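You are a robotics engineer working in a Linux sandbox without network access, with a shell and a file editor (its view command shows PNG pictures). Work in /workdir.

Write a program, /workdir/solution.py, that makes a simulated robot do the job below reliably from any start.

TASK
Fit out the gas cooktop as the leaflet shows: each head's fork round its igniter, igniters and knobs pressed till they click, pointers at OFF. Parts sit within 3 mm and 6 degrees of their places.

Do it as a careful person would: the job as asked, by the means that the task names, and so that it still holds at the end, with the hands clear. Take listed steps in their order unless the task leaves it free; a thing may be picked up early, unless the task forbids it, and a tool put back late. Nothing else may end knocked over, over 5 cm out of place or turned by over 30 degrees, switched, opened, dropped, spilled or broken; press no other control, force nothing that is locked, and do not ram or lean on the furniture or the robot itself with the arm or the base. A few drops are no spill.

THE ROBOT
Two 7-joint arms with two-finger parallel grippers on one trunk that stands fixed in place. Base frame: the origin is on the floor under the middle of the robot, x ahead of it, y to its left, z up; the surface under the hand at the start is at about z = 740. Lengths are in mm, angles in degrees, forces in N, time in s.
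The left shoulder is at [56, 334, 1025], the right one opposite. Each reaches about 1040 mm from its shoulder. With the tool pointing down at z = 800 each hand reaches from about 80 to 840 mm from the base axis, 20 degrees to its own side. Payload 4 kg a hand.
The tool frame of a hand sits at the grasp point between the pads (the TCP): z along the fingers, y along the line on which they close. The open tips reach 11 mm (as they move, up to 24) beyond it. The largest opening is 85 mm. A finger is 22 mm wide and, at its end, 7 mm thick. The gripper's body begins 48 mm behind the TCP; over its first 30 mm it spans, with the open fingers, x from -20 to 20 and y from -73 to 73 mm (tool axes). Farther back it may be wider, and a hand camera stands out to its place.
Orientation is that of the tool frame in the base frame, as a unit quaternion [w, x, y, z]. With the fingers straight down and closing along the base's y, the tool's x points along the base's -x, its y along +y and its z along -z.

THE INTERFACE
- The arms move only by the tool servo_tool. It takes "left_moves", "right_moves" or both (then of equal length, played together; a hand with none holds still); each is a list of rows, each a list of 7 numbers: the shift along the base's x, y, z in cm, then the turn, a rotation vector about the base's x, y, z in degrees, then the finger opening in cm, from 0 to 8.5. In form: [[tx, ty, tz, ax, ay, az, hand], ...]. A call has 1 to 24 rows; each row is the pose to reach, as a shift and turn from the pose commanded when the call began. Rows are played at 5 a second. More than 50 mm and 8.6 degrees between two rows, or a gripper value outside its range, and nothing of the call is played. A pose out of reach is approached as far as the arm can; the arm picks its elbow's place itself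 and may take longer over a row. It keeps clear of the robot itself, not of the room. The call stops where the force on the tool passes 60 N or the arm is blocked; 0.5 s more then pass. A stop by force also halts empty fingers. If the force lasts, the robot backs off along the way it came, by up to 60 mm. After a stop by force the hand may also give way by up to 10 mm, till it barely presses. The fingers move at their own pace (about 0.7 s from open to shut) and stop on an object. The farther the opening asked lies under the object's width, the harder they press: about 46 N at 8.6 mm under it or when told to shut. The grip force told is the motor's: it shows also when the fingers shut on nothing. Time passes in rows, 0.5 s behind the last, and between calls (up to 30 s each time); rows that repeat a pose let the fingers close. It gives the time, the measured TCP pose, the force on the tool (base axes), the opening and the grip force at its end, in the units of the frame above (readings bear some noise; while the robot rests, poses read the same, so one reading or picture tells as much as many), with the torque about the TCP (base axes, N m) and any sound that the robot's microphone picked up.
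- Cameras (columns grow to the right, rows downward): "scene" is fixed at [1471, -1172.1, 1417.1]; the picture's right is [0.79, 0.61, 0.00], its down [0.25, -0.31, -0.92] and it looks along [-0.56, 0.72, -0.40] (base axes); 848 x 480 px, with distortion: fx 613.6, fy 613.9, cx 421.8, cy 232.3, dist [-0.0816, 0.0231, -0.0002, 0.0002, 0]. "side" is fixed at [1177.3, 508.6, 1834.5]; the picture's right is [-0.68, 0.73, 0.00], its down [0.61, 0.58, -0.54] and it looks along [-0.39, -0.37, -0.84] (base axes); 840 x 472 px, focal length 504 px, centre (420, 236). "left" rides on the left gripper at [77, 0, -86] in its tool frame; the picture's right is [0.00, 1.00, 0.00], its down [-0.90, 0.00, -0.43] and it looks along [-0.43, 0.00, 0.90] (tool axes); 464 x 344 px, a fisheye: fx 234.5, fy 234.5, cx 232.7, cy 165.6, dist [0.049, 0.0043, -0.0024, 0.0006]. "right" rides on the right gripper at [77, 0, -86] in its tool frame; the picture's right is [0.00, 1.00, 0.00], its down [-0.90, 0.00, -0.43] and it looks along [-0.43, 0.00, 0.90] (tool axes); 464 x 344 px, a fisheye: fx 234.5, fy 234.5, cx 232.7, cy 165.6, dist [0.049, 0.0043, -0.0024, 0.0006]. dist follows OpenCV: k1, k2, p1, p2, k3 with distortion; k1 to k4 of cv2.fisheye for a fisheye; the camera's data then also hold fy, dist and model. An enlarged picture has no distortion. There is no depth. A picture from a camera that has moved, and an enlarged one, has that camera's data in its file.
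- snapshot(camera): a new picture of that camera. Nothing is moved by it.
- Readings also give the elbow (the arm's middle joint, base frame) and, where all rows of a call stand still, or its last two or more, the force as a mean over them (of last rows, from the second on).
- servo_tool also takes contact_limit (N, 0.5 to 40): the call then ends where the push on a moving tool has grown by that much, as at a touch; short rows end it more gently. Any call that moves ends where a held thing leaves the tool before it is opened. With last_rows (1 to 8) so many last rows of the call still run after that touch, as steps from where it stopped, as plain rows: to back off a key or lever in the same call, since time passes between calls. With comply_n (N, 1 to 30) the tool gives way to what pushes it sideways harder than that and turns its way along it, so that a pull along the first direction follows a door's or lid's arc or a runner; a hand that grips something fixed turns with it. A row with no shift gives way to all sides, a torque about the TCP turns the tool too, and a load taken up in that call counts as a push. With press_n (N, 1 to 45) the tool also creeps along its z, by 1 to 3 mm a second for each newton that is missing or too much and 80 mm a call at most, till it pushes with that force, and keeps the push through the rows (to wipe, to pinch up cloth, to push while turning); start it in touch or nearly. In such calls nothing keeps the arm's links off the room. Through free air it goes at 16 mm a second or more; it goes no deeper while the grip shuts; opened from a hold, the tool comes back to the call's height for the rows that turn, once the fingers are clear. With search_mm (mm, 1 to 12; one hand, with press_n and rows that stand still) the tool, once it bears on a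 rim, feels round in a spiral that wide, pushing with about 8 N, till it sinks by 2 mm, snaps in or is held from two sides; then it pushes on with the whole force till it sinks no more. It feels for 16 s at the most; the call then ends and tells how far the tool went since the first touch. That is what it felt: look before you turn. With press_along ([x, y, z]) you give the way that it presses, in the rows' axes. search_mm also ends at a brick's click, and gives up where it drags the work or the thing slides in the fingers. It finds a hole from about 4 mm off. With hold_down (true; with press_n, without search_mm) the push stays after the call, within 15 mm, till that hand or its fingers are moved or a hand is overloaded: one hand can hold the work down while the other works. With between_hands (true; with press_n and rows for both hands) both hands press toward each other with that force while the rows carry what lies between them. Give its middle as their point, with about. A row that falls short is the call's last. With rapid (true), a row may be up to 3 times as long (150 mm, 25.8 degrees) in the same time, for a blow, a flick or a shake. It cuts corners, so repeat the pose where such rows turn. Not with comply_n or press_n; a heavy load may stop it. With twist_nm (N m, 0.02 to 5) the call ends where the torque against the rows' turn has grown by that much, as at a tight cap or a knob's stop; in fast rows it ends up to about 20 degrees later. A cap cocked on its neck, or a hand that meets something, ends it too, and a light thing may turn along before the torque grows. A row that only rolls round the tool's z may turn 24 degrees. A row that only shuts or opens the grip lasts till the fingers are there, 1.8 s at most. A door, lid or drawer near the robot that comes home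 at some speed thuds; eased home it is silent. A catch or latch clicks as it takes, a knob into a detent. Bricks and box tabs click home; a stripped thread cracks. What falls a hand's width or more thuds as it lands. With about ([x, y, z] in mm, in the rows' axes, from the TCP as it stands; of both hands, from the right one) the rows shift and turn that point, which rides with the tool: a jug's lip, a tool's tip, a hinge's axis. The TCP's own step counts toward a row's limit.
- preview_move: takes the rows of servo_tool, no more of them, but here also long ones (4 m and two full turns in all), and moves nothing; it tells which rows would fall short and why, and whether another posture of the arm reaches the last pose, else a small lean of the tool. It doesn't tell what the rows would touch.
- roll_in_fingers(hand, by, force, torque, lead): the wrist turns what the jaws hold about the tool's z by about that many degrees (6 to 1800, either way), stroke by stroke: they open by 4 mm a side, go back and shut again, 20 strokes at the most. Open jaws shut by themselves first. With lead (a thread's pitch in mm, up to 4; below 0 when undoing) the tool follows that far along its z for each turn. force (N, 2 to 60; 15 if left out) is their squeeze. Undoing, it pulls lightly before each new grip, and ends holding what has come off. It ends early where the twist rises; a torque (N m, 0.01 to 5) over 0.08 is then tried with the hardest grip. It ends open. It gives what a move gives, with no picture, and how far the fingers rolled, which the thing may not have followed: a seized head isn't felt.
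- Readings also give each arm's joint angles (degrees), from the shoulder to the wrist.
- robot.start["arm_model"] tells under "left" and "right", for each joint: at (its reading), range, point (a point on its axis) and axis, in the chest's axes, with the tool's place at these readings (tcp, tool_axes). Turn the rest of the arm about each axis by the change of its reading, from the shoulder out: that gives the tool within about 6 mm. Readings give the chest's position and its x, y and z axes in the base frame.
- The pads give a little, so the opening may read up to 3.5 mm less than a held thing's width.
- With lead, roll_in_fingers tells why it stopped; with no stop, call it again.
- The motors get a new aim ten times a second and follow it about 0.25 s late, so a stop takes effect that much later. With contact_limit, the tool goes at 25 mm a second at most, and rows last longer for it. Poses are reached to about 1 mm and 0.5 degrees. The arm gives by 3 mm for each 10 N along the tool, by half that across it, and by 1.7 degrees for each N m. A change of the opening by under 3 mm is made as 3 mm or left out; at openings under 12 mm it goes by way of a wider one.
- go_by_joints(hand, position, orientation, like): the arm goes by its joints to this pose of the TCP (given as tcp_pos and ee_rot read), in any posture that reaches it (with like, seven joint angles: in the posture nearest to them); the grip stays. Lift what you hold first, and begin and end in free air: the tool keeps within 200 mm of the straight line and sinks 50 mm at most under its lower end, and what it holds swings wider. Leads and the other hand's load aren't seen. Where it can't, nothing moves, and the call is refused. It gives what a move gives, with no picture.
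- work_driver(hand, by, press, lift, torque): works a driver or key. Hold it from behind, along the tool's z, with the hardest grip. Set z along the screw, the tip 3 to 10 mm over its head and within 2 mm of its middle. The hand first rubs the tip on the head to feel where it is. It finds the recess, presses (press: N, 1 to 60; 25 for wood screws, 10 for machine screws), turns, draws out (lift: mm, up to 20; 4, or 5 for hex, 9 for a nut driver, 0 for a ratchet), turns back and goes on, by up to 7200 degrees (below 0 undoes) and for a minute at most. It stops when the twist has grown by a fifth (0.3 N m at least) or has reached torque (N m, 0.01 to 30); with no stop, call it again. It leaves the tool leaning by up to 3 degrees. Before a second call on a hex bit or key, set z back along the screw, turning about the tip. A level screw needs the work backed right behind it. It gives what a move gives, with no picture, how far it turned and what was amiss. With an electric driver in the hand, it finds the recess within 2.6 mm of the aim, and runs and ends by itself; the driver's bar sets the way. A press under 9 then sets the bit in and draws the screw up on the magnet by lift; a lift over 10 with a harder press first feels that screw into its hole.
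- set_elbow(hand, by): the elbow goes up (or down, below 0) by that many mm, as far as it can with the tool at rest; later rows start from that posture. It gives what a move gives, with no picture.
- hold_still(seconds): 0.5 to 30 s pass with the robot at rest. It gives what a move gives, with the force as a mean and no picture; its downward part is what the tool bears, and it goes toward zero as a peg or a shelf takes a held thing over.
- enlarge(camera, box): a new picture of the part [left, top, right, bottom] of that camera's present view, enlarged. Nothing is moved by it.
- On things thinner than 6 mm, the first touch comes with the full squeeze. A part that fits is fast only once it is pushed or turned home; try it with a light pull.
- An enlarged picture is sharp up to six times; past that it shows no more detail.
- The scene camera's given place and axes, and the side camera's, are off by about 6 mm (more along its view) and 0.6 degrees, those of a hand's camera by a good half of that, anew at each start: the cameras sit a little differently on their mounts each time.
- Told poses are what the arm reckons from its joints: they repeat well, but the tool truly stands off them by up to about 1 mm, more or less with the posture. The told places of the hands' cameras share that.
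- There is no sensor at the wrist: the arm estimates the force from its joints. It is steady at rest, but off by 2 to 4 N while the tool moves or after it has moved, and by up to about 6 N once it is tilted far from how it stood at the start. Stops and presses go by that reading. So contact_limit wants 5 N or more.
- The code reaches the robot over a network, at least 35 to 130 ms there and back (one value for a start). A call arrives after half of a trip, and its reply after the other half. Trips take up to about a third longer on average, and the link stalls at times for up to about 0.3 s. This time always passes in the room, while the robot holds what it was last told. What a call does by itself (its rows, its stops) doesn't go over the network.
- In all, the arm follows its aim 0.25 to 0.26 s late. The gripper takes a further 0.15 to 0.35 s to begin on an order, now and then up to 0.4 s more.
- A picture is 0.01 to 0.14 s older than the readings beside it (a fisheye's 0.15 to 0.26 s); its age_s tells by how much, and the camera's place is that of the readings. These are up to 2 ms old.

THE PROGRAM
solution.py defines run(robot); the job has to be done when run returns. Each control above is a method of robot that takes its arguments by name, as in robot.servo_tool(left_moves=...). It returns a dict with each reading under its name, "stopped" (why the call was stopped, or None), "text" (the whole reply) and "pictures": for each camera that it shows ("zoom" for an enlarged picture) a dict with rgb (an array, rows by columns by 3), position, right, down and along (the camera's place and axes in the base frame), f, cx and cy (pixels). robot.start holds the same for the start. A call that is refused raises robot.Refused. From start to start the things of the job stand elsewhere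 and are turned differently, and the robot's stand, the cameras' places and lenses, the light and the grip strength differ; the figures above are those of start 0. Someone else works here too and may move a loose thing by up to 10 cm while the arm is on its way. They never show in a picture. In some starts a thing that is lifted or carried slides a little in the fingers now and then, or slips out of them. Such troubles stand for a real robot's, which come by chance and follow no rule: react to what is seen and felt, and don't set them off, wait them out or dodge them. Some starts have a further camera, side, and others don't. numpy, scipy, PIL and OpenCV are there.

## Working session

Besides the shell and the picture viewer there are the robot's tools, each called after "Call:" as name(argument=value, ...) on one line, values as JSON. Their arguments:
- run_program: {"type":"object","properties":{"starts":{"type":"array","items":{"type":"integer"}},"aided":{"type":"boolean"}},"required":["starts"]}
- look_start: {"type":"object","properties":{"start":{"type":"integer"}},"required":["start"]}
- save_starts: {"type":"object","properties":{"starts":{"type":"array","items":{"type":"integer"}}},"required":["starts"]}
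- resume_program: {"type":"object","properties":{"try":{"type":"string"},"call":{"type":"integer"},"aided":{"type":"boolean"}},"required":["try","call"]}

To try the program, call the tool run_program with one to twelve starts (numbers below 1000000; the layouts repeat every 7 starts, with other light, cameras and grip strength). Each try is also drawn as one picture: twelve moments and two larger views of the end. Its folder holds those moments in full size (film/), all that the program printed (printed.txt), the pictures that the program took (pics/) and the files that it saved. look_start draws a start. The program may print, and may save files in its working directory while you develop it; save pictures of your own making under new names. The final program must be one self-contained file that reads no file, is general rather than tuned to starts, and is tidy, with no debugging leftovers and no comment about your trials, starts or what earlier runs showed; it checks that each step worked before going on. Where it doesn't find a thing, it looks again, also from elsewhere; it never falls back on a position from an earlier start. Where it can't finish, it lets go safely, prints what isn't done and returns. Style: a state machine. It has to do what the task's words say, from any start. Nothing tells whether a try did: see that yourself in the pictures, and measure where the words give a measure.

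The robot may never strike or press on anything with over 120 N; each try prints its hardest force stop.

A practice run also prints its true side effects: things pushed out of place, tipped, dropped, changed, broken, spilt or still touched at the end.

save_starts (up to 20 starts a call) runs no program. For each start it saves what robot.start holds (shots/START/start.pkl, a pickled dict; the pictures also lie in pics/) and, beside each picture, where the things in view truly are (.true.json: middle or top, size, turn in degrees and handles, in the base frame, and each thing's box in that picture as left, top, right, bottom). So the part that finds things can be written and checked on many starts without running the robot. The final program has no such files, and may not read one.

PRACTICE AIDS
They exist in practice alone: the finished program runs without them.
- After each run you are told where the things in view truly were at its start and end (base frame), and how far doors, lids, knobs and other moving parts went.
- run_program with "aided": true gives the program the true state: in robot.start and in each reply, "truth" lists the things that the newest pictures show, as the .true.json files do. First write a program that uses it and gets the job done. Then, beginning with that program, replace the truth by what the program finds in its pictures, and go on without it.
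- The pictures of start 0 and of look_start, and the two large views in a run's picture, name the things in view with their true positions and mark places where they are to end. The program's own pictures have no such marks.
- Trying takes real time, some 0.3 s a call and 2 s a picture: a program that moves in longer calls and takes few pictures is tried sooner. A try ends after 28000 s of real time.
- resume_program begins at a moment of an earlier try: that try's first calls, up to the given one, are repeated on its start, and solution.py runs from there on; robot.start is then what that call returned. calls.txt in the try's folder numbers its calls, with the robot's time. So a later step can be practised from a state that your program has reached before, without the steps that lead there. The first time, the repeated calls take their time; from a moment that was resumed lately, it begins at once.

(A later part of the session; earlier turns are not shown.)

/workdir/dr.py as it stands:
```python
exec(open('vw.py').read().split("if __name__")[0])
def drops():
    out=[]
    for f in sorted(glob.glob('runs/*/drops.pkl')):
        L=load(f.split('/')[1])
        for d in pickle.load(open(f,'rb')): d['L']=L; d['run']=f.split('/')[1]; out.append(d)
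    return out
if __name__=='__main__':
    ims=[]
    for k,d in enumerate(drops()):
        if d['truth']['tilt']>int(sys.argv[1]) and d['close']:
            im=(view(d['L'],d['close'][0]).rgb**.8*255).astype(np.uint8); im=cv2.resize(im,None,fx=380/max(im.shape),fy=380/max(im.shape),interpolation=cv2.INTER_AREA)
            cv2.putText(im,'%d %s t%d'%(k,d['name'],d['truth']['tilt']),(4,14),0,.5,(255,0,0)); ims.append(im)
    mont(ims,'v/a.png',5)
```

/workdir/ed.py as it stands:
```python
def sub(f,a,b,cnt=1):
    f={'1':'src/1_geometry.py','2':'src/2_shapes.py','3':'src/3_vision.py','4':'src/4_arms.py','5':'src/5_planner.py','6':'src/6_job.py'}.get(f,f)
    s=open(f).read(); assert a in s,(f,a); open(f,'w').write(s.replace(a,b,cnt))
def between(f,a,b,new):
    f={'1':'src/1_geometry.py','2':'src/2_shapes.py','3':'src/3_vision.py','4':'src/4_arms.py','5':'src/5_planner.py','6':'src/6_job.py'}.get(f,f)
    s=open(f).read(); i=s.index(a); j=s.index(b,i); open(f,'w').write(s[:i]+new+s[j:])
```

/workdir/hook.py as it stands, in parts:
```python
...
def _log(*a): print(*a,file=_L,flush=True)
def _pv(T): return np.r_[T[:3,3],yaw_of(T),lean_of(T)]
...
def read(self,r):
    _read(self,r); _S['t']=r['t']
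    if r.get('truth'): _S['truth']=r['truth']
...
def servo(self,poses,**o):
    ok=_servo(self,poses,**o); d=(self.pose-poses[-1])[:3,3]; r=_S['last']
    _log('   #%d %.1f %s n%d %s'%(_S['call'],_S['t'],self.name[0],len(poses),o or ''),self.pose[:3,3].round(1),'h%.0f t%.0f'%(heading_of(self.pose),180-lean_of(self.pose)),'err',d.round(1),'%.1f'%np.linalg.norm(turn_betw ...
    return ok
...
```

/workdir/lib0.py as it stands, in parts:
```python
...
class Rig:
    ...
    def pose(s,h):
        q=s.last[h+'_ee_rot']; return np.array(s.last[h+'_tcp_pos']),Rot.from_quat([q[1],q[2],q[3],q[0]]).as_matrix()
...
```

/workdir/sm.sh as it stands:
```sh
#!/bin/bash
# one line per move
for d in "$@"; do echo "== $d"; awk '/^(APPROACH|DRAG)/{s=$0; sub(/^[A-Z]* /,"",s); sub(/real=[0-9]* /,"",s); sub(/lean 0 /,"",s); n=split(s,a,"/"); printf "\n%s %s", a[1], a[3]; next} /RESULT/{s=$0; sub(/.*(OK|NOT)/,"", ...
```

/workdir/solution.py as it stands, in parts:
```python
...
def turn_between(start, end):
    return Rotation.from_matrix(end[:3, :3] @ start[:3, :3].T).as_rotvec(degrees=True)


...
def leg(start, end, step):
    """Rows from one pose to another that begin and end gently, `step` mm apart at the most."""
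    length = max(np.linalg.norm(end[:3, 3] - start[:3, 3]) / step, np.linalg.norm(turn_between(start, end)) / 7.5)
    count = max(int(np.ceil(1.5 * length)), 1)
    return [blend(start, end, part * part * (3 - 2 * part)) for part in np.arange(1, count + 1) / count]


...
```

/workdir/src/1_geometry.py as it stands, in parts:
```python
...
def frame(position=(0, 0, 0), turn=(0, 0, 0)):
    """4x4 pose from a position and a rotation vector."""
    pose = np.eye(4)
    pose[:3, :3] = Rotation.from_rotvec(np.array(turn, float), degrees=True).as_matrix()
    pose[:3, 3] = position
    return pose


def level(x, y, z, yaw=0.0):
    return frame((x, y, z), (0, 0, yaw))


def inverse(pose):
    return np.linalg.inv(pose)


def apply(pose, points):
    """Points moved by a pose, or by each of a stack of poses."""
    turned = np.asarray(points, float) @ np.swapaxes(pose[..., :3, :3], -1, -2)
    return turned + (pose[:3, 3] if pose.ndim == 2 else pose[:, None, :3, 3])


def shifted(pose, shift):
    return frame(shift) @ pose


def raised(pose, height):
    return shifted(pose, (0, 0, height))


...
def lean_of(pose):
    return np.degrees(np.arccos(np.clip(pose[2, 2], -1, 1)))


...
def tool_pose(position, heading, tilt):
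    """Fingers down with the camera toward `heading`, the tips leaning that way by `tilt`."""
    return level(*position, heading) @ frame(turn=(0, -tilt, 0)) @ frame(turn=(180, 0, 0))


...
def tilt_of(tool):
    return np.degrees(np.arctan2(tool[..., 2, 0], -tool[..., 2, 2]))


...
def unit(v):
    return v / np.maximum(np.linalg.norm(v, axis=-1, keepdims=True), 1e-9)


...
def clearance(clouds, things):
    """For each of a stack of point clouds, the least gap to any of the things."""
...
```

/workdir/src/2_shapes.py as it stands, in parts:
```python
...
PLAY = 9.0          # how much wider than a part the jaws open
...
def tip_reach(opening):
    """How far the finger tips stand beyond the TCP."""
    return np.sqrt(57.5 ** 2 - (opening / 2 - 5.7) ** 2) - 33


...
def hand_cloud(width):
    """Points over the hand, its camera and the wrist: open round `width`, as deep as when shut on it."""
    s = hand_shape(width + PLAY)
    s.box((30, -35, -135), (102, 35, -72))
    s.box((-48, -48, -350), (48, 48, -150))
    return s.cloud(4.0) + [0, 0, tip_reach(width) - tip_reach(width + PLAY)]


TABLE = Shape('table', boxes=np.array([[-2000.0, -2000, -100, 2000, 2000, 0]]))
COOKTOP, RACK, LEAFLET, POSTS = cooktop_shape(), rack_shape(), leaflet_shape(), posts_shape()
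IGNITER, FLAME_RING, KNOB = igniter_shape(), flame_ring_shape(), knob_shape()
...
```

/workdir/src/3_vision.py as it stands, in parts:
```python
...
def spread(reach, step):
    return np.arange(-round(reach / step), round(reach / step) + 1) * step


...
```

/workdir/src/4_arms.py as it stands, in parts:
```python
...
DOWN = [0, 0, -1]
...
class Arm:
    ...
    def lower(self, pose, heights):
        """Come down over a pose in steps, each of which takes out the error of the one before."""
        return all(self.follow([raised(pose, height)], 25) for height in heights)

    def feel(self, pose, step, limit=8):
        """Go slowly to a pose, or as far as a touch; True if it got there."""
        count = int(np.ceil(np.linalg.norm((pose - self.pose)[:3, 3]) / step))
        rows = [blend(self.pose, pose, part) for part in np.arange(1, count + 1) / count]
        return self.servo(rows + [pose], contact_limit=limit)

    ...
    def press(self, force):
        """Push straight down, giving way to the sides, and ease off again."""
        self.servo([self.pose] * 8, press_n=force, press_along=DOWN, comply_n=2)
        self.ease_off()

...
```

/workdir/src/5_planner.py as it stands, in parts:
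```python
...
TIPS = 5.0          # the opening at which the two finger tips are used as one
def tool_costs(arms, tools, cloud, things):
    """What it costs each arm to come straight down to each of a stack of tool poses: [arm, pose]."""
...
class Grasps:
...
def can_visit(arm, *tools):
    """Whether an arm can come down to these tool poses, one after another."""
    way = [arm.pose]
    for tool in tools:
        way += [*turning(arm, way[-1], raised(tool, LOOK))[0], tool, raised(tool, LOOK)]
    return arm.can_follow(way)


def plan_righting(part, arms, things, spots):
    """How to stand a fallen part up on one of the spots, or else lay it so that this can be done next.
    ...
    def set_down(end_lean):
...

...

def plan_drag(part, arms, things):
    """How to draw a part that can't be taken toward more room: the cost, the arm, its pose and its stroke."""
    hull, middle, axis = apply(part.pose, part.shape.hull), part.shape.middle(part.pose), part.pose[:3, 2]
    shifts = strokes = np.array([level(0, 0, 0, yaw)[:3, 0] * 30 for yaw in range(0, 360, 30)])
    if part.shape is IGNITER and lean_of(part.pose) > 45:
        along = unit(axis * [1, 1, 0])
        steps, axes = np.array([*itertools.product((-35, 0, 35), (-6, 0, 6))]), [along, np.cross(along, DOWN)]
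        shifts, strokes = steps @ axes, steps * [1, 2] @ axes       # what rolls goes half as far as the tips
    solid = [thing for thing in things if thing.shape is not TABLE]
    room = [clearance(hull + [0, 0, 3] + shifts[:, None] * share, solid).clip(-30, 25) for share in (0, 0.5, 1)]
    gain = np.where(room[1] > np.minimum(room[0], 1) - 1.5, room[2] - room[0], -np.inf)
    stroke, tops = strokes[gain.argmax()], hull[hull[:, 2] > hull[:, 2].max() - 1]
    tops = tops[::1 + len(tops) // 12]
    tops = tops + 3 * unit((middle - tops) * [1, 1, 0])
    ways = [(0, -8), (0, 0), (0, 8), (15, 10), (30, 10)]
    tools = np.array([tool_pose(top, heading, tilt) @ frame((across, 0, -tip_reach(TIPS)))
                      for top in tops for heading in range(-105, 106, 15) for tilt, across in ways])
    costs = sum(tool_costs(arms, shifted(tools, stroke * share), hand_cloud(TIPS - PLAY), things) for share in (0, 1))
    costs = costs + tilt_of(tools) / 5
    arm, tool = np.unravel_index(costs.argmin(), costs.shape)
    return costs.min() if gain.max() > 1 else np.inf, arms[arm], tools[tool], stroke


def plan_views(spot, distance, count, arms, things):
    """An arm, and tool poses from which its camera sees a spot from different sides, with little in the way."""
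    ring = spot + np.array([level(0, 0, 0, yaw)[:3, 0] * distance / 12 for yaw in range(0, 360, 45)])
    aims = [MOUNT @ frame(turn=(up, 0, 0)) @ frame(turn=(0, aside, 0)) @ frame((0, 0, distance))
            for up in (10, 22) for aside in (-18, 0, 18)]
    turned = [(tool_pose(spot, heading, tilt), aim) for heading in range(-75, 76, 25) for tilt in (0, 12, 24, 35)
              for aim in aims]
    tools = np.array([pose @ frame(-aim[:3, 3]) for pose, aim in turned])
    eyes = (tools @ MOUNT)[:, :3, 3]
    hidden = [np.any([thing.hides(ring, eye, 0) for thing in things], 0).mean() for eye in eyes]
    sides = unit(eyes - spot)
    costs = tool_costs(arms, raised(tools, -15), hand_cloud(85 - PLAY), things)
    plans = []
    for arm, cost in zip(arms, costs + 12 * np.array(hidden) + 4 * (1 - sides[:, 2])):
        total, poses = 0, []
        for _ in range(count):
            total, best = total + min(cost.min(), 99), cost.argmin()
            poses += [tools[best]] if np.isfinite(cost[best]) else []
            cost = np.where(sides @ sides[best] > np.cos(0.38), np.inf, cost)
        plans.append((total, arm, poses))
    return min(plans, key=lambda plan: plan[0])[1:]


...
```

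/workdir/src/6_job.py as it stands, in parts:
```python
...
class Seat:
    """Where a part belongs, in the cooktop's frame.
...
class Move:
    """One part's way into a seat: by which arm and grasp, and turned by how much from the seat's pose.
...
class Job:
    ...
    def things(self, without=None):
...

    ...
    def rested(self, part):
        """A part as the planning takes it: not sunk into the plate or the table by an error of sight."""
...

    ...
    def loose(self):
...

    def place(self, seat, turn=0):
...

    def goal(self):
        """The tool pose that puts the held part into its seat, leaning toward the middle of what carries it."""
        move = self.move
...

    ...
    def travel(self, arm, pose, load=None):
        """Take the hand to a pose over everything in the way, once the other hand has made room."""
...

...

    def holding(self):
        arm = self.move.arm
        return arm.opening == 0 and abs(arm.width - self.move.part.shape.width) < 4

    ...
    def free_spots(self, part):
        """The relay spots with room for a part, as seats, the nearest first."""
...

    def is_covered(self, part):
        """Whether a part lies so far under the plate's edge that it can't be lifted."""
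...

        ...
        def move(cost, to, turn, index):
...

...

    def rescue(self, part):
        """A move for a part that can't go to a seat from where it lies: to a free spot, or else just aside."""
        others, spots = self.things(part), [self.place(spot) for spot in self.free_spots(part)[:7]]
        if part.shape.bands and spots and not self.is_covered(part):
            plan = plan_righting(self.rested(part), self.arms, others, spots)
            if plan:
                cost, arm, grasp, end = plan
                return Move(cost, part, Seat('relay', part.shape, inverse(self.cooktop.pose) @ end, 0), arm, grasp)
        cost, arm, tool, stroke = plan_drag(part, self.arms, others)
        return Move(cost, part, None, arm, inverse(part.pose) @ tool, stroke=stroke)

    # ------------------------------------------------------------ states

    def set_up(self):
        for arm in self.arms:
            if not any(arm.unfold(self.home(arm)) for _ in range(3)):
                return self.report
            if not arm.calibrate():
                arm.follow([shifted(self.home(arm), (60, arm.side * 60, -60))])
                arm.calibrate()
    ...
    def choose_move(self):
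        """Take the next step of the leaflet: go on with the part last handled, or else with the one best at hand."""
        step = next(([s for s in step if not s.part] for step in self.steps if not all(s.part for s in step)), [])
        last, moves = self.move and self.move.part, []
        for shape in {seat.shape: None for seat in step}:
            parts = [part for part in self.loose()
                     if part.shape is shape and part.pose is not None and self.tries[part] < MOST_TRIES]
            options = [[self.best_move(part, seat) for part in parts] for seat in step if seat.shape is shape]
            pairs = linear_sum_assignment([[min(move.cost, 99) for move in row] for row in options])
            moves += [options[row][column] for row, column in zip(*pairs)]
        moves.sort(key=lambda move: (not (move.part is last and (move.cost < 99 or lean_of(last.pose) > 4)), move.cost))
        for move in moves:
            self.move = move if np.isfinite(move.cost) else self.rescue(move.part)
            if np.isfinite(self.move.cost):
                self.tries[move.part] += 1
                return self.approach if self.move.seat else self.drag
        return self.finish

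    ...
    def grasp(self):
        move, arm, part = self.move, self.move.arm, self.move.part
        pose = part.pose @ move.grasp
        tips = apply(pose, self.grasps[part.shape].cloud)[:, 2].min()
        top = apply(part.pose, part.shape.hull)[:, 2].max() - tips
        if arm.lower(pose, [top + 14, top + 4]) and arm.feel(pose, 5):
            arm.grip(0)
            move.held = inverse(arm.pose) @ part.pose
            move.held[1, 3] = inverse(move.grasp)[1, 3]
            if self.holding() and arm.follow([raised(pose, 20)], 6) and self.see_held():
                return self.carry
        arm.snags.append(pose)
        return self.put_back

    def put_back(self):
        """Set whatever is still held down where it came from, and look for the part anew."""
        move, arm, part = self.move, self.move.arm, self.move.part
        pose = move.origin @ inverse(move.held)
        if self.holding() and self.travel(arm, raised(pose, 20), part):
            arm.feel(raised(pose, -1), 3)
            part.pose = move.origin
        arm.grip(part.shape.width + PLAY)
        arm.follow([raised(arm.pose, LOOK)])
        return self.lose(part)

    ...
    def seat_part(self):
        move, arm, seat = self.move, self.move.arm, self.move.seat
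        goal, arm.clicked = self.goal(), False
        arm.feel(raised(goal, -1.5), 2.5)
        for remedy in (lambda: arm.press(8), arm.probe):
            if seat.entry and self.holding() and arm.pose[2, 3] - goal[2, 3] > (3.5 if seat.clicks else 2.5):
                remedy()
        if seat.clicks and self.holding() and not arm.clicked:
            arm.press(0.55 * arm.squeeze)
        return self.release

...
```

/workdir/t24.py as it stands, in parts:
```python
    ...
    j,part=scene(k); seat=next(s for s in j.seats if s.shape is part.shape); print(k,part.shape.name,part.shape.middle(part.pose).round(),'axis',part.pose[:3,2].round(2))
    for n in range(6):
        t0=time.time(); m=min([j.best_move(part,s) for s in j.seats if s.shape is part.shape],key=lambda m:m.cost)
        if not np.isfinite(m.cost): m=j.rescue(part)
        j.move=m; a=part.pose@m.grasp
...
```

```bash
cd /workdir && cat > p.py <<'E'
from ed import *
between('5','def plan_drag','def plan_views','''def plan_drag(part, arms, things):
    """How to draw a part that can't be taken toward more room: the cost, the arm, its pose and its stroke."""
    hull, middle = apply(part.pose, part.shape.hull), part.shape.middle(part.pose)
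    tops = hull[hull[:, 2] > hull[:, 2].max() - 1]
    tops = tops[::1 + len(tops) // 12]
    tops = np.vstack([tops + 3 * unit((middle - tops) * [1, 1, 0]), [*middle[:2], hull[:, 2].max()]])
    shifts = strokes = np.array([level(0, 0, 0, yaw)[:3, 0] * far for yaw in range(0, 360, 30) for far in (15, 30)])
    if part.shape is IGNITER and lean_of(part.pose) > 45:
        along = unit(part.pose[:3, 2] * [1, 1, 0])
        steps, axes = np.array([*itertools.product(spread(36, 18), (-6, 0, 6))]), [along, np.cross(along, DOWN)]
        shifts, strokes = steps @ axes, steps * [1, 2] @ axes       # what rolls goes half as far as the tips
    solid = [thing for thing in things if thing.shape is not TABLE]
    room = [clearance(hull + [0, 0, 3] + shifts[:, None] * share, solid).clip(-30, 25) for share in (0, 0.5, 1)]
    gain = np.where(room[1] > np.minimum(room[0], 1) - 1.5, room[2] - room[0], -np.inf)
    ways, cloud = [(0, -8), (0, 0), (0, 8), (15, 10), (30, 10)], hand_cloud(TIPS - PLAY)
    tools = np.array([tool_pose(top, heading, tilt) @ frame((across, 0, -tip_reach(TIPS)))
                      for top in tops for heading in range(-105, 106, 15) for tilt, across in ways])
    at_start = tool_costs(arms, tools, cloud, things) + tilt_of(tools) / 5
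    for best in np.argsort(-gain)[:np.count_nonzero(gain > 1)]:
        costs = at_start + tool_costs(arms, shifted(tools, strokes[best]), cloud, things)
        for arm, tool in zip(*np.unravel_index(np.argsort(costs, None)[:5], costs.shape)):
            if np.isfinite(costs[arm, tool]) and can_visit(arms[arm], tools[tool]):
                return costs[arm, tool], arms[arm], tools[tool], strokes[best]


''')
between('6','    def rescue(self','    # ------------------------------------------------------------ states','''    def rescue(self, part):
        """A move for a part that can't go to a seat from where it lies: to a free spot, or else just aside."""
        others, spots = self.things(part), [self.place(spot) for spot in self.free_spots(part)[:7]]
        if part.shape.bands and spots and not self.is_covered(part):
            plan = plan_righting(self.rested(part), self.arms, others, spots)
            if plan:
                cost, arm, grasp, end = plan
                return Move(cost, part, Seat('relay', part.shape, inverse(self.cooktop.pose) @ end, 0), arm, grasp)
        plan = plan_drag(part, self.arms, others)
        if plan:
            cost, arm, tool, stroke = plan
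            return Move(cost, part, None, arm, inverse(part.pose) @ tool, stroke=stroke)

''')
sub('6','''            self.move = move if np.isfinite(move.cost) else self.rescue(move.part)
            if np.isfinite(self.move.cost):
''','''            self.move = move if np.isfinite(move.cost) else self.rescue(move.part)
            if self.move:
''')
sub('6','''        pose = part.pose @ move.grasp
        tips =''','''        move.origin, pose = part.pose, part.pose @ move.grasp
        tips =''')
sub('6','''        if self.holding() and self.travel(arm, raised(pose, 20), part):
            arm.feel(raised(pose, -1), 3)
            part.pose = move.origin
''','''        if self.holding() and self.travel(arm, raised(pose, 30), part) and arm.lower(pose, [19, 11]):
            self.set_down(pose, 4)
            part.pose = move.origin
''')
sub('6','''        goal, arm.clicked = self.goal(), False
        arm.feel(raised(goal, -1.5), 2.5)
        for remedy in (lambda: arm.press(8), arm.probe):
            if seat.entry and self.holding() and arm.pose[2, 3] - goal[2, 3] > (3.5 if seat.clicks else 2.5):
                remedy()
''','''        arm.clicked = False
        self.set_down(self.goal(), 3.5 if seat.clicks else 2.5 if seat.entry else np.inf)
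''')
sub('6','''        move, arm, seat = self.move, self.move.arm, self.move.seat
        arm.clicked''','''        arm, seat = self.move.arm, self.move.seat
        arm.clicked''')
sub('6','''    def holding(self):''','''    def set_down(self, pose, slack):
        """Lower the held part till it touches, and help it in if that is more than `slack` too high."""
        arm = self.move.arm
        arm.feel(raised(pose, -1.5), 2.5)
        for remedy in (lambda: arm.press(8), arm.probe):
            if self.holding() and arm.pose[2, 3] - pose[2, 3] > slack:
                remedy()

    def holding(self):''')
E
python3 p.py && sed -i 's/if not np.isfinite(m.cost): m=j.rescue(part)/if not np.isfinite(m.cost): m=j.rescue(part)\n        if not m: print("   STUCK"); break/' t24.py && time python3 t24.py 34 & (cd /workdir; sleep 2; time python3 t12.py 0 1 2 3 4 5 6); wait
```

```text
34 igniter [741. 207. 747.] axis [-0.89 -0.45  0.  ]
   drag left cost 10.2 h-90 t-0 [11. 19.  0.] 3s
   drag left cost 5.9 h-0 t15 [38.  6.  0.] 2s
   STUCK
start 0 [-3. 18. 15. 84. -8. 70. 19.] [-3. 18. 15. 84. -8. 70. 19.]
     UNFOLD right [14.  1. 20.  1. -7.  1.  7.]
     UNFOLD left [14.  1. 20.  1. -7.  1.  7.]
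     UNFOLD left [ 18.   2.  26.   1. -10.   1.  10.]
     UNFOLD right [13.  1. 18.  1. -7.  1.  7.]
[] 18 moves, least room 48, 17s
start 1 [-3. 18. 15. 84. -8. 70. 19.] [-3. 18. 15. 84. -8. 70. 19.]
     UNFOLD left [14.  1. 21.  1. -8.  1.  8.]
[] 18 moves, least room 30, 19s
start 2 [-3. 18. 15. 84. -8. 70. 19.] [-3. 18. 15. 84. -8. 70. 19.]
     UNFOLD left [12.  1. 17.  1. -6.  1.  6.]
     UNFOLD left [13.  1. 18.  1. -7.  1.  7.]
[] 18 moves, least room 21, 18s
start 3 [-3. 18. 15. 84. -8. 70. 19.] [-3. 18. 15. 84. -8. 70. 19.]
     UNFOLD right [13.  1. 18.  1. -7.  1.  7.]
     UNFOLD left [ 18.   2.  25.   1. -10.   1.   9.]
[] 19 moves, least room 28, 16s
start 4 [-3. 18. 15. 83. -8. 70. 19.] [-3. 18. 15. 84. -8. 70. 19.]
     UNFOLD left [ 21.   3.  30.   1. -12.   2.  11.]
     UNFOLD right [-13.   0. -19.   0.   7.  -1.  -5.]
[] 19 moves, least room 38, 15s
start 5 [-3. 18. 15. 84. -8. 70. 19.] [-3. 18. 15. 84. -8. 70. 19.]
     UNFOLD right [11.  1. 16.  1. -6.  1.  6.]
     UNFOLD left [17.  2. 24.  1. -9.  1.  9.]
[] 19 moves, least room 42, 16s
start 6 [-3. 18. 15. 84. -8. 70. 19.] [-3. 18. 15. 84. -8. 70. 19.]
     UNFOLD left [17.  2. 25.  1. -9.  1.  9.]
[] 19 moves, least room 35, 19s
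real	0m8.457s
user	0m8.971s
sys	0m0.330s

real	2m5.801s
user	2m8.907s
sys	0m0.849s
```

```bash
cd /workdir && cat > p.py <<'E'
from ed import *
between('5','    shifts = strokes = np.array([level','    ways, cloud','''    shifts = strokes = np.array([level(0, 0, 0, yaw)[:3, 0] * far for yaw in range(0, 360, 30) for far in (15, 40)])
    if part.shape is IGNITER and lean_of(part.pose) > 45:
        along = unit(part.pose[:3, 2] * [1, 1, 0])
        steps = np.array([*itertools.product(spread(72, 18), (-12, -6, 0, 6, 12))])
        axes = np.array([along, np.cross(along, DOWN)])
        shifts, strokes = steps @ axes, steps * [1, 2] @ axes       # what rolls goes half as far as the tips
    solid = [thing for thing in things if thing.shape is not TABLE]
    gaps = np.array([[clearance(hull + [0, 0, 3] + shifts[:, None] * share, [thing]) for thing in solid]
                     for share in np.linspace(0, 1, 5)]).clip(-30, 20)
    crowding = ((20 - gaps) * [[2 if thing.shape is COOKTOP else 1] for thing in solid]).sum(1)
    free = (gaps > np.minimum(gaps[0], 1) - 1.5).all((0, 1))
    gain = np.where(free, crowding[0] - crowding[-1] - np.linalg.norm(strokes, axis=1) / 20, -np.inf)
''')
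sub('5','np.count_nonzero(gain > 1)','np.count_nonzero(gain > 0)')
E
python3 p.py && sed -i 's/for n in range(6)/for n in range(9)/' t24.py && python3 t24.py 34
```

```text
34 igniter [741. 207. 747.] axis [-0.89 -0.45  0.  ]
   drag left cost 8.4 h-90 t-0 [ 5. 30.  0.] 3s
   drag left cost 3.2 h-0 t15 [16.  8.  0.] 2s
   STUCK
```

```bash
cd /workdir && cat > p.py <<'E'
from ed import *
between('5','    gaps = np.array([[clearance(hull','    ways, cloud','''    gaps = np.array([[clearance(hull + [0, 0, 3] + shifts[:, None] * share, [thing]) for thing in solid]
                     for share in np.linspace(0, 1, 5)]).clip(-30, 20)
    free = (gaps > np.minimum(gaps[0], 1) - 1.5).all((0, 1))
    knuckles = middle + [level(0, 0, 0, yaw)[:3, 0] * (part.shape.width / 2 + 30) for yaw in range(0, 360, 30)]
    room = gaps[-1].sum(0) + clearance(knuckles + [0, 0, 25] + shifts[:, None], solid).clip(-60, 20) * 2
    gain = np.where(free, room - room[0] - np.linalg.norm(strokes, axis=1) / 20, -np.inf)
''')
sub('5','''    shifts = strokes = np.array([level(0, 0, 0, yaw)[:3, 0] * far for yaw in range(0, 360, 30) for far in (15, 40)])
''','''    shifts = strokes = np.array([level(0, 0, 0, yaw)[:3, 0] * far for far in (0, 15, 40) for yaw in range(0, 360, 30)])
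''')
sub('5','itertools.product(spread(72, 18), (-12, -6, 0, 6, 12))','itertools.product((0, -18, 18, -36, 36, -60, 60), (0, -6, 6, -12, 12))')
sub('5','''        steps = np.array([*itertools''','''        steps = np.array([*itertools''')
E
python3 p.py && python3 t24.py 34
```

```text
34 igniter [741. 207. 747.] axis [-0.89 -0.45  0.  ]
   drag left cost 8.4 h-90 t-0 [ 5. 30.  0.] 3s
   drag left cost 3.4 h-0 t15 [59. 16.  0.] 2s
   drag left cost 6.4 h-30 t30 [38.  6.  0.] 2s
   relay left cost 6.7 pick h27 t20 -> h-31 t20 lean 90 at [696. 128. 791.] 12s
   relay left cost 5.2 pick h-31 t70 -> h59 t-20 lean 0 at [682. 137. 785.] 3s
```

```bash
cd /workdir && ls runs | tr '\n' ' '; for f in runs/*/log.txt; do awk -v F=$f '/^[A-Z_]+ t=/{st=$1} /^APPROACH/{p=$0; sub(/^APPROACH t=[0-9]* real=[0-9]* /,"",p)} /left the tool/{print F, st, substr(p,1,40), substr($0,1,75)}' $f; done | sed 's/runs.//; s/.log.txt//' | tr -s ' '
```

```text
002_start6 003_start1 004_start1 005_start1 006_start1 007_start0 007_start1 007_start10 007_start11 007_start2 007_start3 007_start4 007_start5 007_start6 007_start7 007_start8 007_start9 008_start0 008_start4 009_start0 010_start0 011_start0 012_start14 012_start15 012_start16 012_start17 013_start21 013_start22 013_start23 013_start24 013_start25 013_start26 013_start27 014_start0 015_start28 015_start29 015_start30 015_start31 015_start32 015_start33 015_start34 016_start33 017_start11 017_start33 018_start11 018_start33 009_start0 CARRY medium cap medium cap left cost 0.8 #228 312.7 l n15 [623.9 272.1 817.9] h-7 t10 err [113.9 157.6 -43.7] 20
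012_start14 GRASP medium head medium head right cost 0.4 #130 190.8 r n1 [ 790. -297.5 778.2] h39 t15 err [ 3. -0.5 9.7] 0.3
012_start14 GRASP medium head medium head right cost 0.4 #141 207.8 r n1 [ 795.5 -300.4 778.7] h37 t16 err [ 3.8 -2.1 10. ] 1.1
012_start15 GRASP medium head medium head right cost 0.2 #139 182.5 r n1 [ 812.6 -306.4 772.3] h13 t15 err [1.4 0.7 3.4] 0.4 F 
012_start16 GRASP relay small head right cost 5.1 #171 271.8 r n8 [ 570.2 -282.5 786.1] h49 t15 err [ 0.6 -0.2 -0.6] 0.4
012_start16 CARRY large cap large cap right cost 2.4 #268 421.6 r n24 [ 519.6 -163.8 858. ] h3 t5 err [-25.6 -31.6 -8. ] 1
012_start17 CARRY wok ring wok ring left cost 0.2 #469 710.5 l n32 [677.1 346.6 874.4] h10 t10 err [131.4 479.5 -27.1] 70
013_start25 CARRY medium knob knob right cost 1.8 #345 487.6 r n12 [ 813.4 -114.7 857.8] h23 t30 err [-5.4 4.4 -3.5] 3.
015_start31 GRASP large cap / large cap / right lean 0 cos #227 344.6 r n8 [ 467.1 -310.8 781.9] h-5 t5 err [ 0.1 0.1 -0.8] 0.4 
```

```bash
cd /workdir && cp exp/drop.py old/drop_old.py && cat > exp/drop.py <<'E'

# ======== drop experiment
import random
_rng=random.Random(); _P={'igniter':.45,'grate':.35,'wok ring':.6,'flame ring':.6,'knob':.35}
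_carry=Job.carry
def carry(self):
    move,arm,part=self.move,self.move.arm,self.move.part
    if self.tries[part]>1 or _rng.random()>_P.get(part.shape.name,.35): return _carry(self)
    follow=arm.follow
    def dropping(poses,step=45.0):
        del arm.follow
        rows=[];last=arm.pose
        for p in poses: rows+=leg(last,p,step); last=p
        n=_rng.randrange(len(rows)); rows=(rows+[last]*4)[:n+4]
        if len(rows)>24: arm.servo(rows[:-12]); n-=len(rows)-12; rows=rows[-12:]
        R=[np.r_[(p-arm.pose)[:3,3]/10,turn_between(arm.pose,p),0 if i<n else min(8.5,part.shape.width/10+2)].tolist() for i,p in enumerate(rows)]
        arm.read(self.robot.servo_tool(**{arm.name+'_moves':R})); arm.width=min(85,part.shape.width+20)
        _log('DROP',part.shape.name,'from',_pv(rows[n+1]@move.held).round(0)); return False
    arm.follow=dropping
    try: return _carry(self)
    finally: arm.__dict__.pop('follow',None)
Job.carry=carry
_finish=Job.finish
def finish(self):
    step=next(([s for s in step if not s.part] for step in self.steps if not all(s.part for s in step)),[])
    if not step or self.leaflet.pose is None: return _finish(self)
    _log('GIVEUP',[s.name for s in step],[(p.shape.name,None if p.pose is None else _pv(p.pose).round(),self.tries[p]) for p in self.loose() if p.shape in [s.shape for s in step]])
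    dead=step
    for _ in range(2): dead=dead+[s for s in self.seats if s.under in dead and s not in dead]
    self.steps=[[s for s in st if s not in dead] for st in self.steps]; self.seats=[s for s in self.seats if s not in dead]
    return self.choose_move
Job.finish=finish
_forget2=Job.forget
def forget(self,part): _forget2(self,part); self.unsearched[part]=self.unsearched[part][:29]
Job.forget=forget
_hunt=Job.hunt
def hunt(self):
    for p in self.parts:
        if p.pose is None and 0<len(self.unsearched[p])<len(SEARCH_SPOTS)-7: self.unsearched[p]=[]
    return _hunt(self)
Job.hunt=hunt
E
cat > dropbuild.sh <<'E'
#!/bin/bash
cd /workdir; cat src/[1-9]*.py hook.py exp/drop.py > solution.py; python3 -m py_compile solution.py && wc -l solution.py
E
chmod +x dropbuild.sh; ./dropbuild.sh; sed -i 's|/^DROP/{printf " DROP"}|/^DROP/{printf " DROP"} /^GIVEUP/{printf " GIVEUP"}|' sm.sh; df -h . | tail -1; du -sh runs
```

```text
1887 solution.py
/dev/vda        252G  3.3G   78G   5% /
1.9G	runs
```

Call:
run_program(starts=[35,36,37,38,39,40,33], aided=true)

```text
start 35: the program ran to its end; ended at 3151 s after 1191 calls; force stops 0; side effects: none; picture: runs/019_start35/film.png
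truly, at the start (base frame, mm): gas cooktop middle [657.0, -15.0, 772.0], turned 88.0 degrees; large burner head middle [782.0, -295.0, 746.0], turned 94.0 degrees; large burner cap middle [490.0, -304.0, 746.0], turned 82.0 degrees; pan grate middle [820.0, -466.0, 766.0], turned 65.0 degrees; medium burner head middle [683.0, -296.0, 746.0], turned 101.0 degrees; medium burner cap middle [635.0, 284.0, 746.0], turned 75.0 degrees; pan grate middle [552.0, -503.0, 766.0], turned 100.0 degrees; small burner head middle [577.0, -328.0, 746.0], turned 95.0 degrees; small burner cap middle [484.0, 268.0, 746.0], turned 57.0 degrees; pan grate middle [510.0, 477.0, 766.0], turned 102.0 degrees; flame ring middle [725.0, 337.0, 747.0], turned 86.0 degrees; wok ring middle [696.0, 563.0, 752.0], turned 89.0 degrees; igniter middle [785.0, 275.0, 763.0], turned 90.0 degrees; burner knob middle [868.0, 309.0, 752.0], turned 93.0 degrees; igniter middle [740.0, 275.0, 763.0], turned 90.0 degrees; burner knob middle [903.0, 394.0, 752.0], turned 86.0 degrees
truly, at the end (base frame, mm): gas cooktop middle [657.0, -15.0, 772.0], turned 88.0 degrees; large burner head middle [570.0, -117.0, 800.0], turned 88.0 degrees; large burner cap middle [490.0, -304.0, 746.0], turned 82.0 degrees; pan grate middle [578.0, -117.0, 812.0], turned 88.0 degrees; medium burner head middle [541.0, 94.0, 800.0], turned 88.0 degrees; medium burner cap middle [550.0, 93.0, 807.0], turned 48.0 degrees; pan grate middle [549.0, 93.0, 812.0], turned 89.0 degrees; small burner head middle [742.0, 88.0, 800.0], turned 87.0 degrees; small burner cap middle [750.0, 87.0, 807.0], turned 110.0 degrees; pan grate middle [750.0, 87.0, 812.0], turned 88.0 degrees; flame ring middle [686.0, 229.0, 747.0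], turned 49.0 degrees; wok ring middle [579.0, -117.0, 844.0], turned -2.0 degrees; igniter middle [737.0, 239.0, 746.0], turned 6.0 degrees; burner knob middle [815.0, -66.0, 803.0], turned 88.0 degrees; igniter middle [536.0, -116.0, 804.0], turned 164.0 degrees; burner knob middle [811.0, -190.0, 803.0], turned 88.0 degrees
The cooktop is fitted out.

start 36: the program ran to its end; ended at 2734 s after 994 calls; force stops 0; side effects: none; picture: runs/019_start36/film.png
truly, at the start (base frame, mm): gas cooktop middle [655.0, 12.0, 772.0], turned 90.0 degrees; large burner head middle [805.0, -306.0, 746.0], turned 78.0 degrees; large burner cap middle [412.0, -279.0, 746.0], turned 80.0 degrees; pan grate middle [769.0, -488.0, 766.0], turned 79.0 degrees; medium burner head middle [682.0, -275.0, 746.0], turned 87.0 degrees; medium burner cap middle [608.0, 322.0, 746.0], turned 74.0 degrees; pan grate middle [478.0, -460.0, 766.0], turned 98.0 degrees; small burner head middle [581.0, -260.0, 746.0], turned 95.0 degrees; small burner cap middle [514.0, 290.0, 746.0], turned 106.0 degrees; pan grate middle [450.0, 458.0, 766.0], turned 90.0 degrees; flame ring middle [693.0, 380.0, 747.0], turned 97.0 degrees; wok ring middle [664.0, 495.0, 752.0], turned 85.0 degrees; igniter middle [785.0, 275.0, 763.0], turned 90.0 degrees; burner knob middle [909.0, 331.0, 752.0], turned 88.0 degrees; igniter middle [740.0, 275.0, 763.0], turned 90.0 degrees; burner knob middle [786.0, 337.0, 752.0], turned 92.0 degrees
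truly, at the end (base frame, mm): gas cooktop middle [655.0, 12.0, 772.0], turned 90.0 degrees; large burner head middle [572.0, -93.0, 801.0], turned 92.0 degrees; large burner cap middle [581.0, -92.0, 816.0], turned 140.0 degrees; pan grate middle [545.0, 117.0, 812.0], turned 0.0 degrees; medium burner head middle [528.0, 46.0, 792.0], turned 90.0 degrees; medium burner cap middle [608.0, 322.0, 746.0], turned 74.0 degrees; pan grate middle [580.0, -92.0, 812.0], turned 90.0 degrees; small burner head middle [737.0, 118.0, 800.0], turned 90.0 degrees; small burner cap middle [746.0, 118.0, 807.0], turned 121.0 degrees; pan grate middle [744.0, 117.0, 812.0], turned 90.0 degrees; flame ring middle [581.0, -93.0, 808.0], turned 57.0 degrees; wok ring middle [581.0, -92.0, 844.0], turned 0.0 degrees; igniter middle [537.0, -93.0, 804.0], turned -173.0 degrees; burner knob middle [815.0, -95.0, 803.0], turned 90.0 degrees; igniter middle [507.0, 117.0, 804.0], turned 76.0 degrees; burner knob middle [815.0, -157.0, 803.0], turned 91.0 degrees
The cooktop is fitted out.

start 37: the program ran to its end; ended at 2523 s after 990 calls; force stops 0; side effects: none; picture: runs/019_start37/film.png
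truly, at the start (base frame, mm): gas cooktop middle [666.0, -10.0, 772.0], turned 90.0 degrees; large burner head middle [783.0, -316.0, 746.0], turned 81.0 degrees; large burner cap middle [419.0, -288.0, 746.0], turned 97.0 degrees; pan grate middle [779.0, -477.0, 766.0], turned 79.0 degrees; medium burner head middle [679.0, -315.0, 746.0], turned 83.0 degrees; medium burner cap middle [631.0, 280.0, 746.0], turned 82.0 degrees; pan grate middle [478.0, -443.0, 766.0], turned 96.0 degrees; small burner head middle [564.0, -283.0, 746.0], turned 104.0 degrees; small burner cap middle [454.0, 258.0, 746.0], turned 91.0 degrees; pan grate middle [484.0, 453.0, 766.0], turned 93.0 degrees; flame ring middle [707.0, 362.0, 747.0], turned 88.0 degrees; wok ring middle [696.0, 489.0, 752.0], turned 96.0 degrees; igniter middle [785.0, 275.0, 763.0], turned 90.0 degrees; burner knob middle [914.0, 274.0, 752.0], turned 81.0 degrees; igniter middle [740.0, 275.0, 763.0], turned 90.0 degrees; burner knob middle [857.0, 432.0, 752.0], turned 88.0 degrees
truly, at the end (base frame, mm): gas cooktop middle [666.0, -10.0, 772.0], turned 90.0 degrees; large burner head middle [583.0, -115.0, 800.0], turned 90.0 degrees; large burner cap middle [593.0, -115.0, 815.0], turned -112.0 degrees; pan grate middle [592.0, -116.0, 812.0], turned 90.0 degrees; medium burner head middle [548.0, 94.0, 801.0], turned 94.0 degrees; medium burner cap middle [556.0, 94.0, 808.0], turned 77.0 degrees; pan grate middle [555.0, 95.0, 812.0], turned 90.0 degrees; small burner head middle [747.0, 95.0, 800.0], turned 90.0 degrees; small burner cap middle [755.0, 95.0, 807.0], turned 147.0 degrees; pan grate middle [755.0, 95.0, 812.0], turned 90.0 degrees; flame ring middle [592.0, -115.0, 807.0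], turned 40.0 degrees; wok ring middle [592.0, -116.0, 844.0], turned 1.0 degrees; igniter middle [785.0, 275.0, 763.0], turned 90.0 degrees; burner knob middle [911.0, 99.0, 752.0], turned 120.0 degrees; igniter middle [517.0, 94.0, 804.0], turned 168.0 degrees; burner knob middle [827.0, -179.0, 803.0], turned 91.0 degrees
The cooktop is fitted out.

start 38: the program ran to its end; ended at 3127 s after 1238 calls; force stops 0; side effects: none; picture: runs/019_start38/film.png
truly, at the start (base frame, mm): gas cooktop middle [678.0, -9.0, 772.0], turned 85.0 degrees; large burner head middle [776.0, -307.0, 746.0], turned 95.0 degrees; large burner cap middle [468.0, -312.0, 746.0], turned 65.0 degrees; pan grate middle [748.0, -468.0, 766.0], turned 80.0 degrees; medium burner head middle [680.0, -287.0, 746.0], turned 91.0 degrees; medium burner cap middle [608.0, 303.0, 746.0], turned 84.0 degrees; pan grate middle [468.0, -485.0, 766.0], turned 95.0 degrees; small burner head middle [592.0, -313.0, 746.0], turned 106.0 degrees; small burner cap middle [501.0, 280.0, 746.0], turned 79.0 degrees; pan grate middle [493.0, 461.0, 766.0], turned 75.0 degrees; flame ring middle [666.0, 394.0, 747.0], turned 79.0 degrees; wok ring middle [693.0, 551.0, 752.0], turned 88.0 degrees; igniter middle [785.0, 275.0, 763.0], turned 90.0 degrees; burner knob middle [808.0, 335.0, 752.0], turned 63.0 degrees; igniter middle [740.0, 275.0, 763.0], turned 90.0 degrees; burner knob middle [884.0, 367.0, 752.0], turned 77.0 degrees
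truly, at the end (base frame, mm): gas cooktop middle [678.0, -9.0, 772.0], turned 85.0 degrees; large burner head middle [586.0, -106.0, 800.0], turned 85.0 degrees; large burner cap middle [596.0, -107.0, 815.0], turned 110.0 degrees; pan grate middle [577.0, 104.0, 812.0], turned 86.0 degrees; medium burner head middle [568.0, 106.0, 801.0], turned 89.0 degrees; medium burner cap middle [577.0, 106.0, 808.0], turned 71.0 degrees; pan grate middle [595.0, -107.0, 812.0], turned 85.0 degrees; small burner head middle [768.0, 89.0, 800.0], turned 85.0 degrees; small burner cap middle [776.0, 89.0, 807.0], turned 132.0 degrees; pan grate middle [776.0, 89.0, 812.0], turned 85.0 degrees; flame ring middle [595.0, -106.0, 807.0], turned -34.0 degrees; wok ring middle [594.0, -108.0, 844.0], turned -4.0 degrees; igniter middle [789.0, 313.0, 746.0], turned -122.0 degrees; burner knob middle [829.0, -129.0, 803.0], turned 85.0 degrees; igniter middle [552.0, -104.0, 804.0], turned 57.0 degrees; burner knob middle [824.0, -191.0, 803.0], turned 86.0 degrees
The cooktop is fitted out.

start 39: the program ran to its end; ended at 1425 s after 684 calls; force stops 0; side effects: none; picture: runs/019_start39/film.png
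truly, at the start (base frame, mm): gas cooktop middle [689.0, -4.0, 772.0], turned 94.0 degrees; large burner head middle [790.0, -299.0, 746.0], turned 67.0 degrees; large burner cap middle [455.0, -300.0, 746.0], turned 90.0 degrees; pan grate middle [769.0, -465.0, 766.0], turned 84.0 degrees; medium burner head middle [678.0, -313.0, 746.0], turned 109.0 degrees; medium burner cap middle [624.0, 306.0, 746.0], turned 81.0 degrees; pan grate middle [493.0, -469.0, 766.0], turned 83.0 degrees; small burner head middle [586.0, -303.0, 746.0], turned 94.0 degrees; small burner cap middle [445.0, 297.0, 746.0], turned 78.0 degrees; pan grate middle [489.0, 478.0, 766.0], turned 96.0 degrees; flame ring middle [699.0, 395.0, 747.0], turned 86.0 degrees; wok ring middle [683.0, 542.0, 752.0], turned 104.0 degrees; igniter middle [785.0, 275.0, 763.0], turned 90.0 degrees; burner knob middle [856.0, 340.0, 752.0], turned 74.0 degrees; igniter middle [740.0, 275.0, 763.0], turned 90.0 degrees; burner knob middle [773.0, 422.0, 752.0], turned 90.0 degrees
truly, at the end (base frame, mm): gas cooktop middle [689.0, -4.0, 772.0], turned 94.0 degrees; large burner head middle [614.0, -116.0, 801.0], turned 97.0 degrees; large burner cap middle [622.0, -115.0, 816.0], turned 94.0 degrees; pan grate middle [621.0, -114.0, 812.0], turned 94.0 degrees; medium burner head middle [563.0, 92.0, 801.0], turned 96.0 degrees; medium burner cap middle [572.0, 92.0, 808.0], turned 34.0 degrees; pan grate middle [771.0, 107.0, 812.0], turned -176.0 degrees; small burner head middle [762.0, 107.0, 800.0], turned 94.0 degrees; small burner cap middle [771.0, 107.0, 807.0], turned 131.0 degrees; pan grate middle [572.0, 92.0, 812.0], turned 94.0 degrees; flame ring middle [622.0, -115.0, 808.0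], turned 100.0 degrees; wok ring middle [621.0, -114.0, 844.0], turned 94.0 degrees; igniter middle [738.0, 104.0, 804.0], turned 134.0 degrees; burner knob middle [856.0, -100.0, 803.0], turned 94.0 degrees; igniter middle [579.0, -118.0, 804.0], turned 70.0 degrees; burner knob middle [861.0, -162.0, 803.0], turned 94.0 degrees
The cooktop is fitted out.

start 40: the program ran to its end; ended at 1629 s after 713 calls; force stops 0; side effects: none; picture: runs/019_start40/film.png
truly, at the start (base frame, mm): gas cooktop middle [689.0, -13.0, 772.0], turned 89.0 degrees; large burner head middle [825.0, -297.0, 746.0], turned 103.0 degrees; large burner cap middle [510.0, -312.0, 746.0], turned 92.0 degrees; pan grate middle [737.0, -451.0, 766.0], turned 86.0 degrees; medium burner head middle [692.0, -293.0, 746.0], turned 59.0 degrees; medium burner cap middle [611.0, 289.0, 746.0], turned 81.0 degrees; pan grate middle [509.0, -492.0, 766.0], turned 90.0 degrees; small burner head middle [595.0, -304.0, 746.0], turned 93.0 degrees; small burner cap middle [500.0, 277.0, 746.0], turned 105.0 degrees; pan grate middle [506.0, 469.0, 766.0], turned 123.0 degrees; flame ring middle [691.0, 398.0, 747.0], turned 102.0 degrees; wok ring middle [705.0, 530.0, 752.0], turned 90.0 degrees; igniter middle [785.0, 275.0, 763.0], turned 90.0 degrees; burner knob middle [869.0, 291.0, 752.0], turned 89.0 degrees; igniter middle [740.0, 275.0, 763.0], turned 90.0 degrees; burner knob middle [774.0, 344.0, 752.0], turned 84.0 degrees
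truly, at the end (base frame, mm): gas cooktop middle [689.0, -13.0, 772.0], turned 89.0 degrees; large burner head middle [604.0, -117.0, 800.0], turned 90.0 degrees; large burner cap middle [613.0, -118.0, 815.0], turned -109.0 degrees; pan grate middle [781.0, 90.0, 812.0], turned 179.0 degrees; medium burner head middle [572.0, 93.0, 800.0], turned 87.0 degrees; medium burner cap middle [580.0, 92.0, 807.0], turned 61.0 degrees; pan grate middle [612.0, -116.0, 812.0], turned 179.0 degrees; small burner head middle [772.0, 90.0, 800.0], turned 89.0 degrees; small burner cap middle [781.0, 90.0, 807.0], turned 152.0 degrees; pan grate middle [581.0, 93.0, 812.0], turned 179.0 degrees; flame ring middle [613.0, -117.0, 807.0], turned 56.0 degrees; wok ring middle [612.0, -117.0, 844.0], turned -1.0 degrees; igniter middle [747.0, 91.0, 804.0], turned 80.0 degrees; burner knob middle [847.0, -124.0, 803.0], turned 89.0 degrees; igniter middle [569.0, -117.0, 804.0], turned 57.0 degrees; burner knob middle [710.0, 235.0, 758.0], turned -133.0 degrees
The cooktop is fitted out.

start 33: the program ran to its end; ended at 1763 s after 828 calls; force stops 0; side effects: none; picture: runs/019_start33/film.png
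truly, at the start (base frame, mm): gas cooktop middle [689.0, -13.0, 772.0], turned 89.0 degrees; large burner head middle [825.0, -297.0, 746.0], turned 103.0 degrees; large burner cap middle [510.0, -312.0, 746.0], turned 92.0 degrees; pan grate middle [737.0, -451.0, 766.0], turned 86.0 degrees; medium burner head middle [692.0, -293.0, 746.0], turned 59.0 degrees; medium burner cap middle [611.0, 289.0, 746.0], turned 81.0 degrees; pan grate middle [509.0, -492.0, 766.0], turned 90.0 degrees; small burner head middle [595.0, -304.0, 746.0], turned 93.0 degrees; small burner cap middle [500.0, 277.0, 746.0], turned 105.0 degrees; pan grate middle [506.0, 469.0, 766.0], turned 123.0 degrees; flame ring middle [691.0, 398.0, 747.0], turned 102.0 degrees; wok ring middle [705.0, 530.0, 752.0], turned 90.0 degrees; igniter middle [785.0, 275.0, 763.0], turned 90.0 degrees; burner knob middle [869.0, 291.0, 752.0], turned 89.0 degrees; igniter middle [740.0, 275.0, 763.0], turned 90.0 degrees; burner knob middle [774.0, 344.0, 752.0], turned 84.0 degrees
truly, at the end (base frame, mm): gas cooktop middle [689.0, -13.0, 772.0], turned 89.0 degrees; large burner head middle [604.0, -118.0, 801.0], turned 93.0 degrees; large burner cap middle [613.0, -117.0, 816.0], turned 101.0 degrees; pan grate middle [580.0, 93.0, 812.0], turned 89.0 degrees; medium burner head middle [572.0, 93.0, 801.0], turned 85.0 degrees; medium burner cap middle [581.0, 93.0, 808.0], turned 54.0 degrees; pan grate middle [612.0, -116.0, 812.0], turned 89.0 degrees; small burner head middle [772.0, 90.0, 800.0], turned 90.0 degrees; small burner cap middle [781.0, 90.0, 807.0], turned 149.0 degrees; pan grate middle [781.0, 90.0, 812.0], turned 89.0 degrees; flame ring middle [612.0, -117.0, 808.0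], turned 110.0 degrees; wok ring middle [613.0, -117.0, 844.0], turned -1.0 degrees; igniter middle [542.0, 94.0, 804.0], turned 162.0 degrees; burner knob middle [848.0, -62.0, 803.0], turned 86.0 degrees; igniter middle [740.0, 275.0, 763.0], turned 100.0 degrees; burner knob middle [846.0, -186.0, 803.0], turned 88.0 degrees
The cooktop is fitted out.
```

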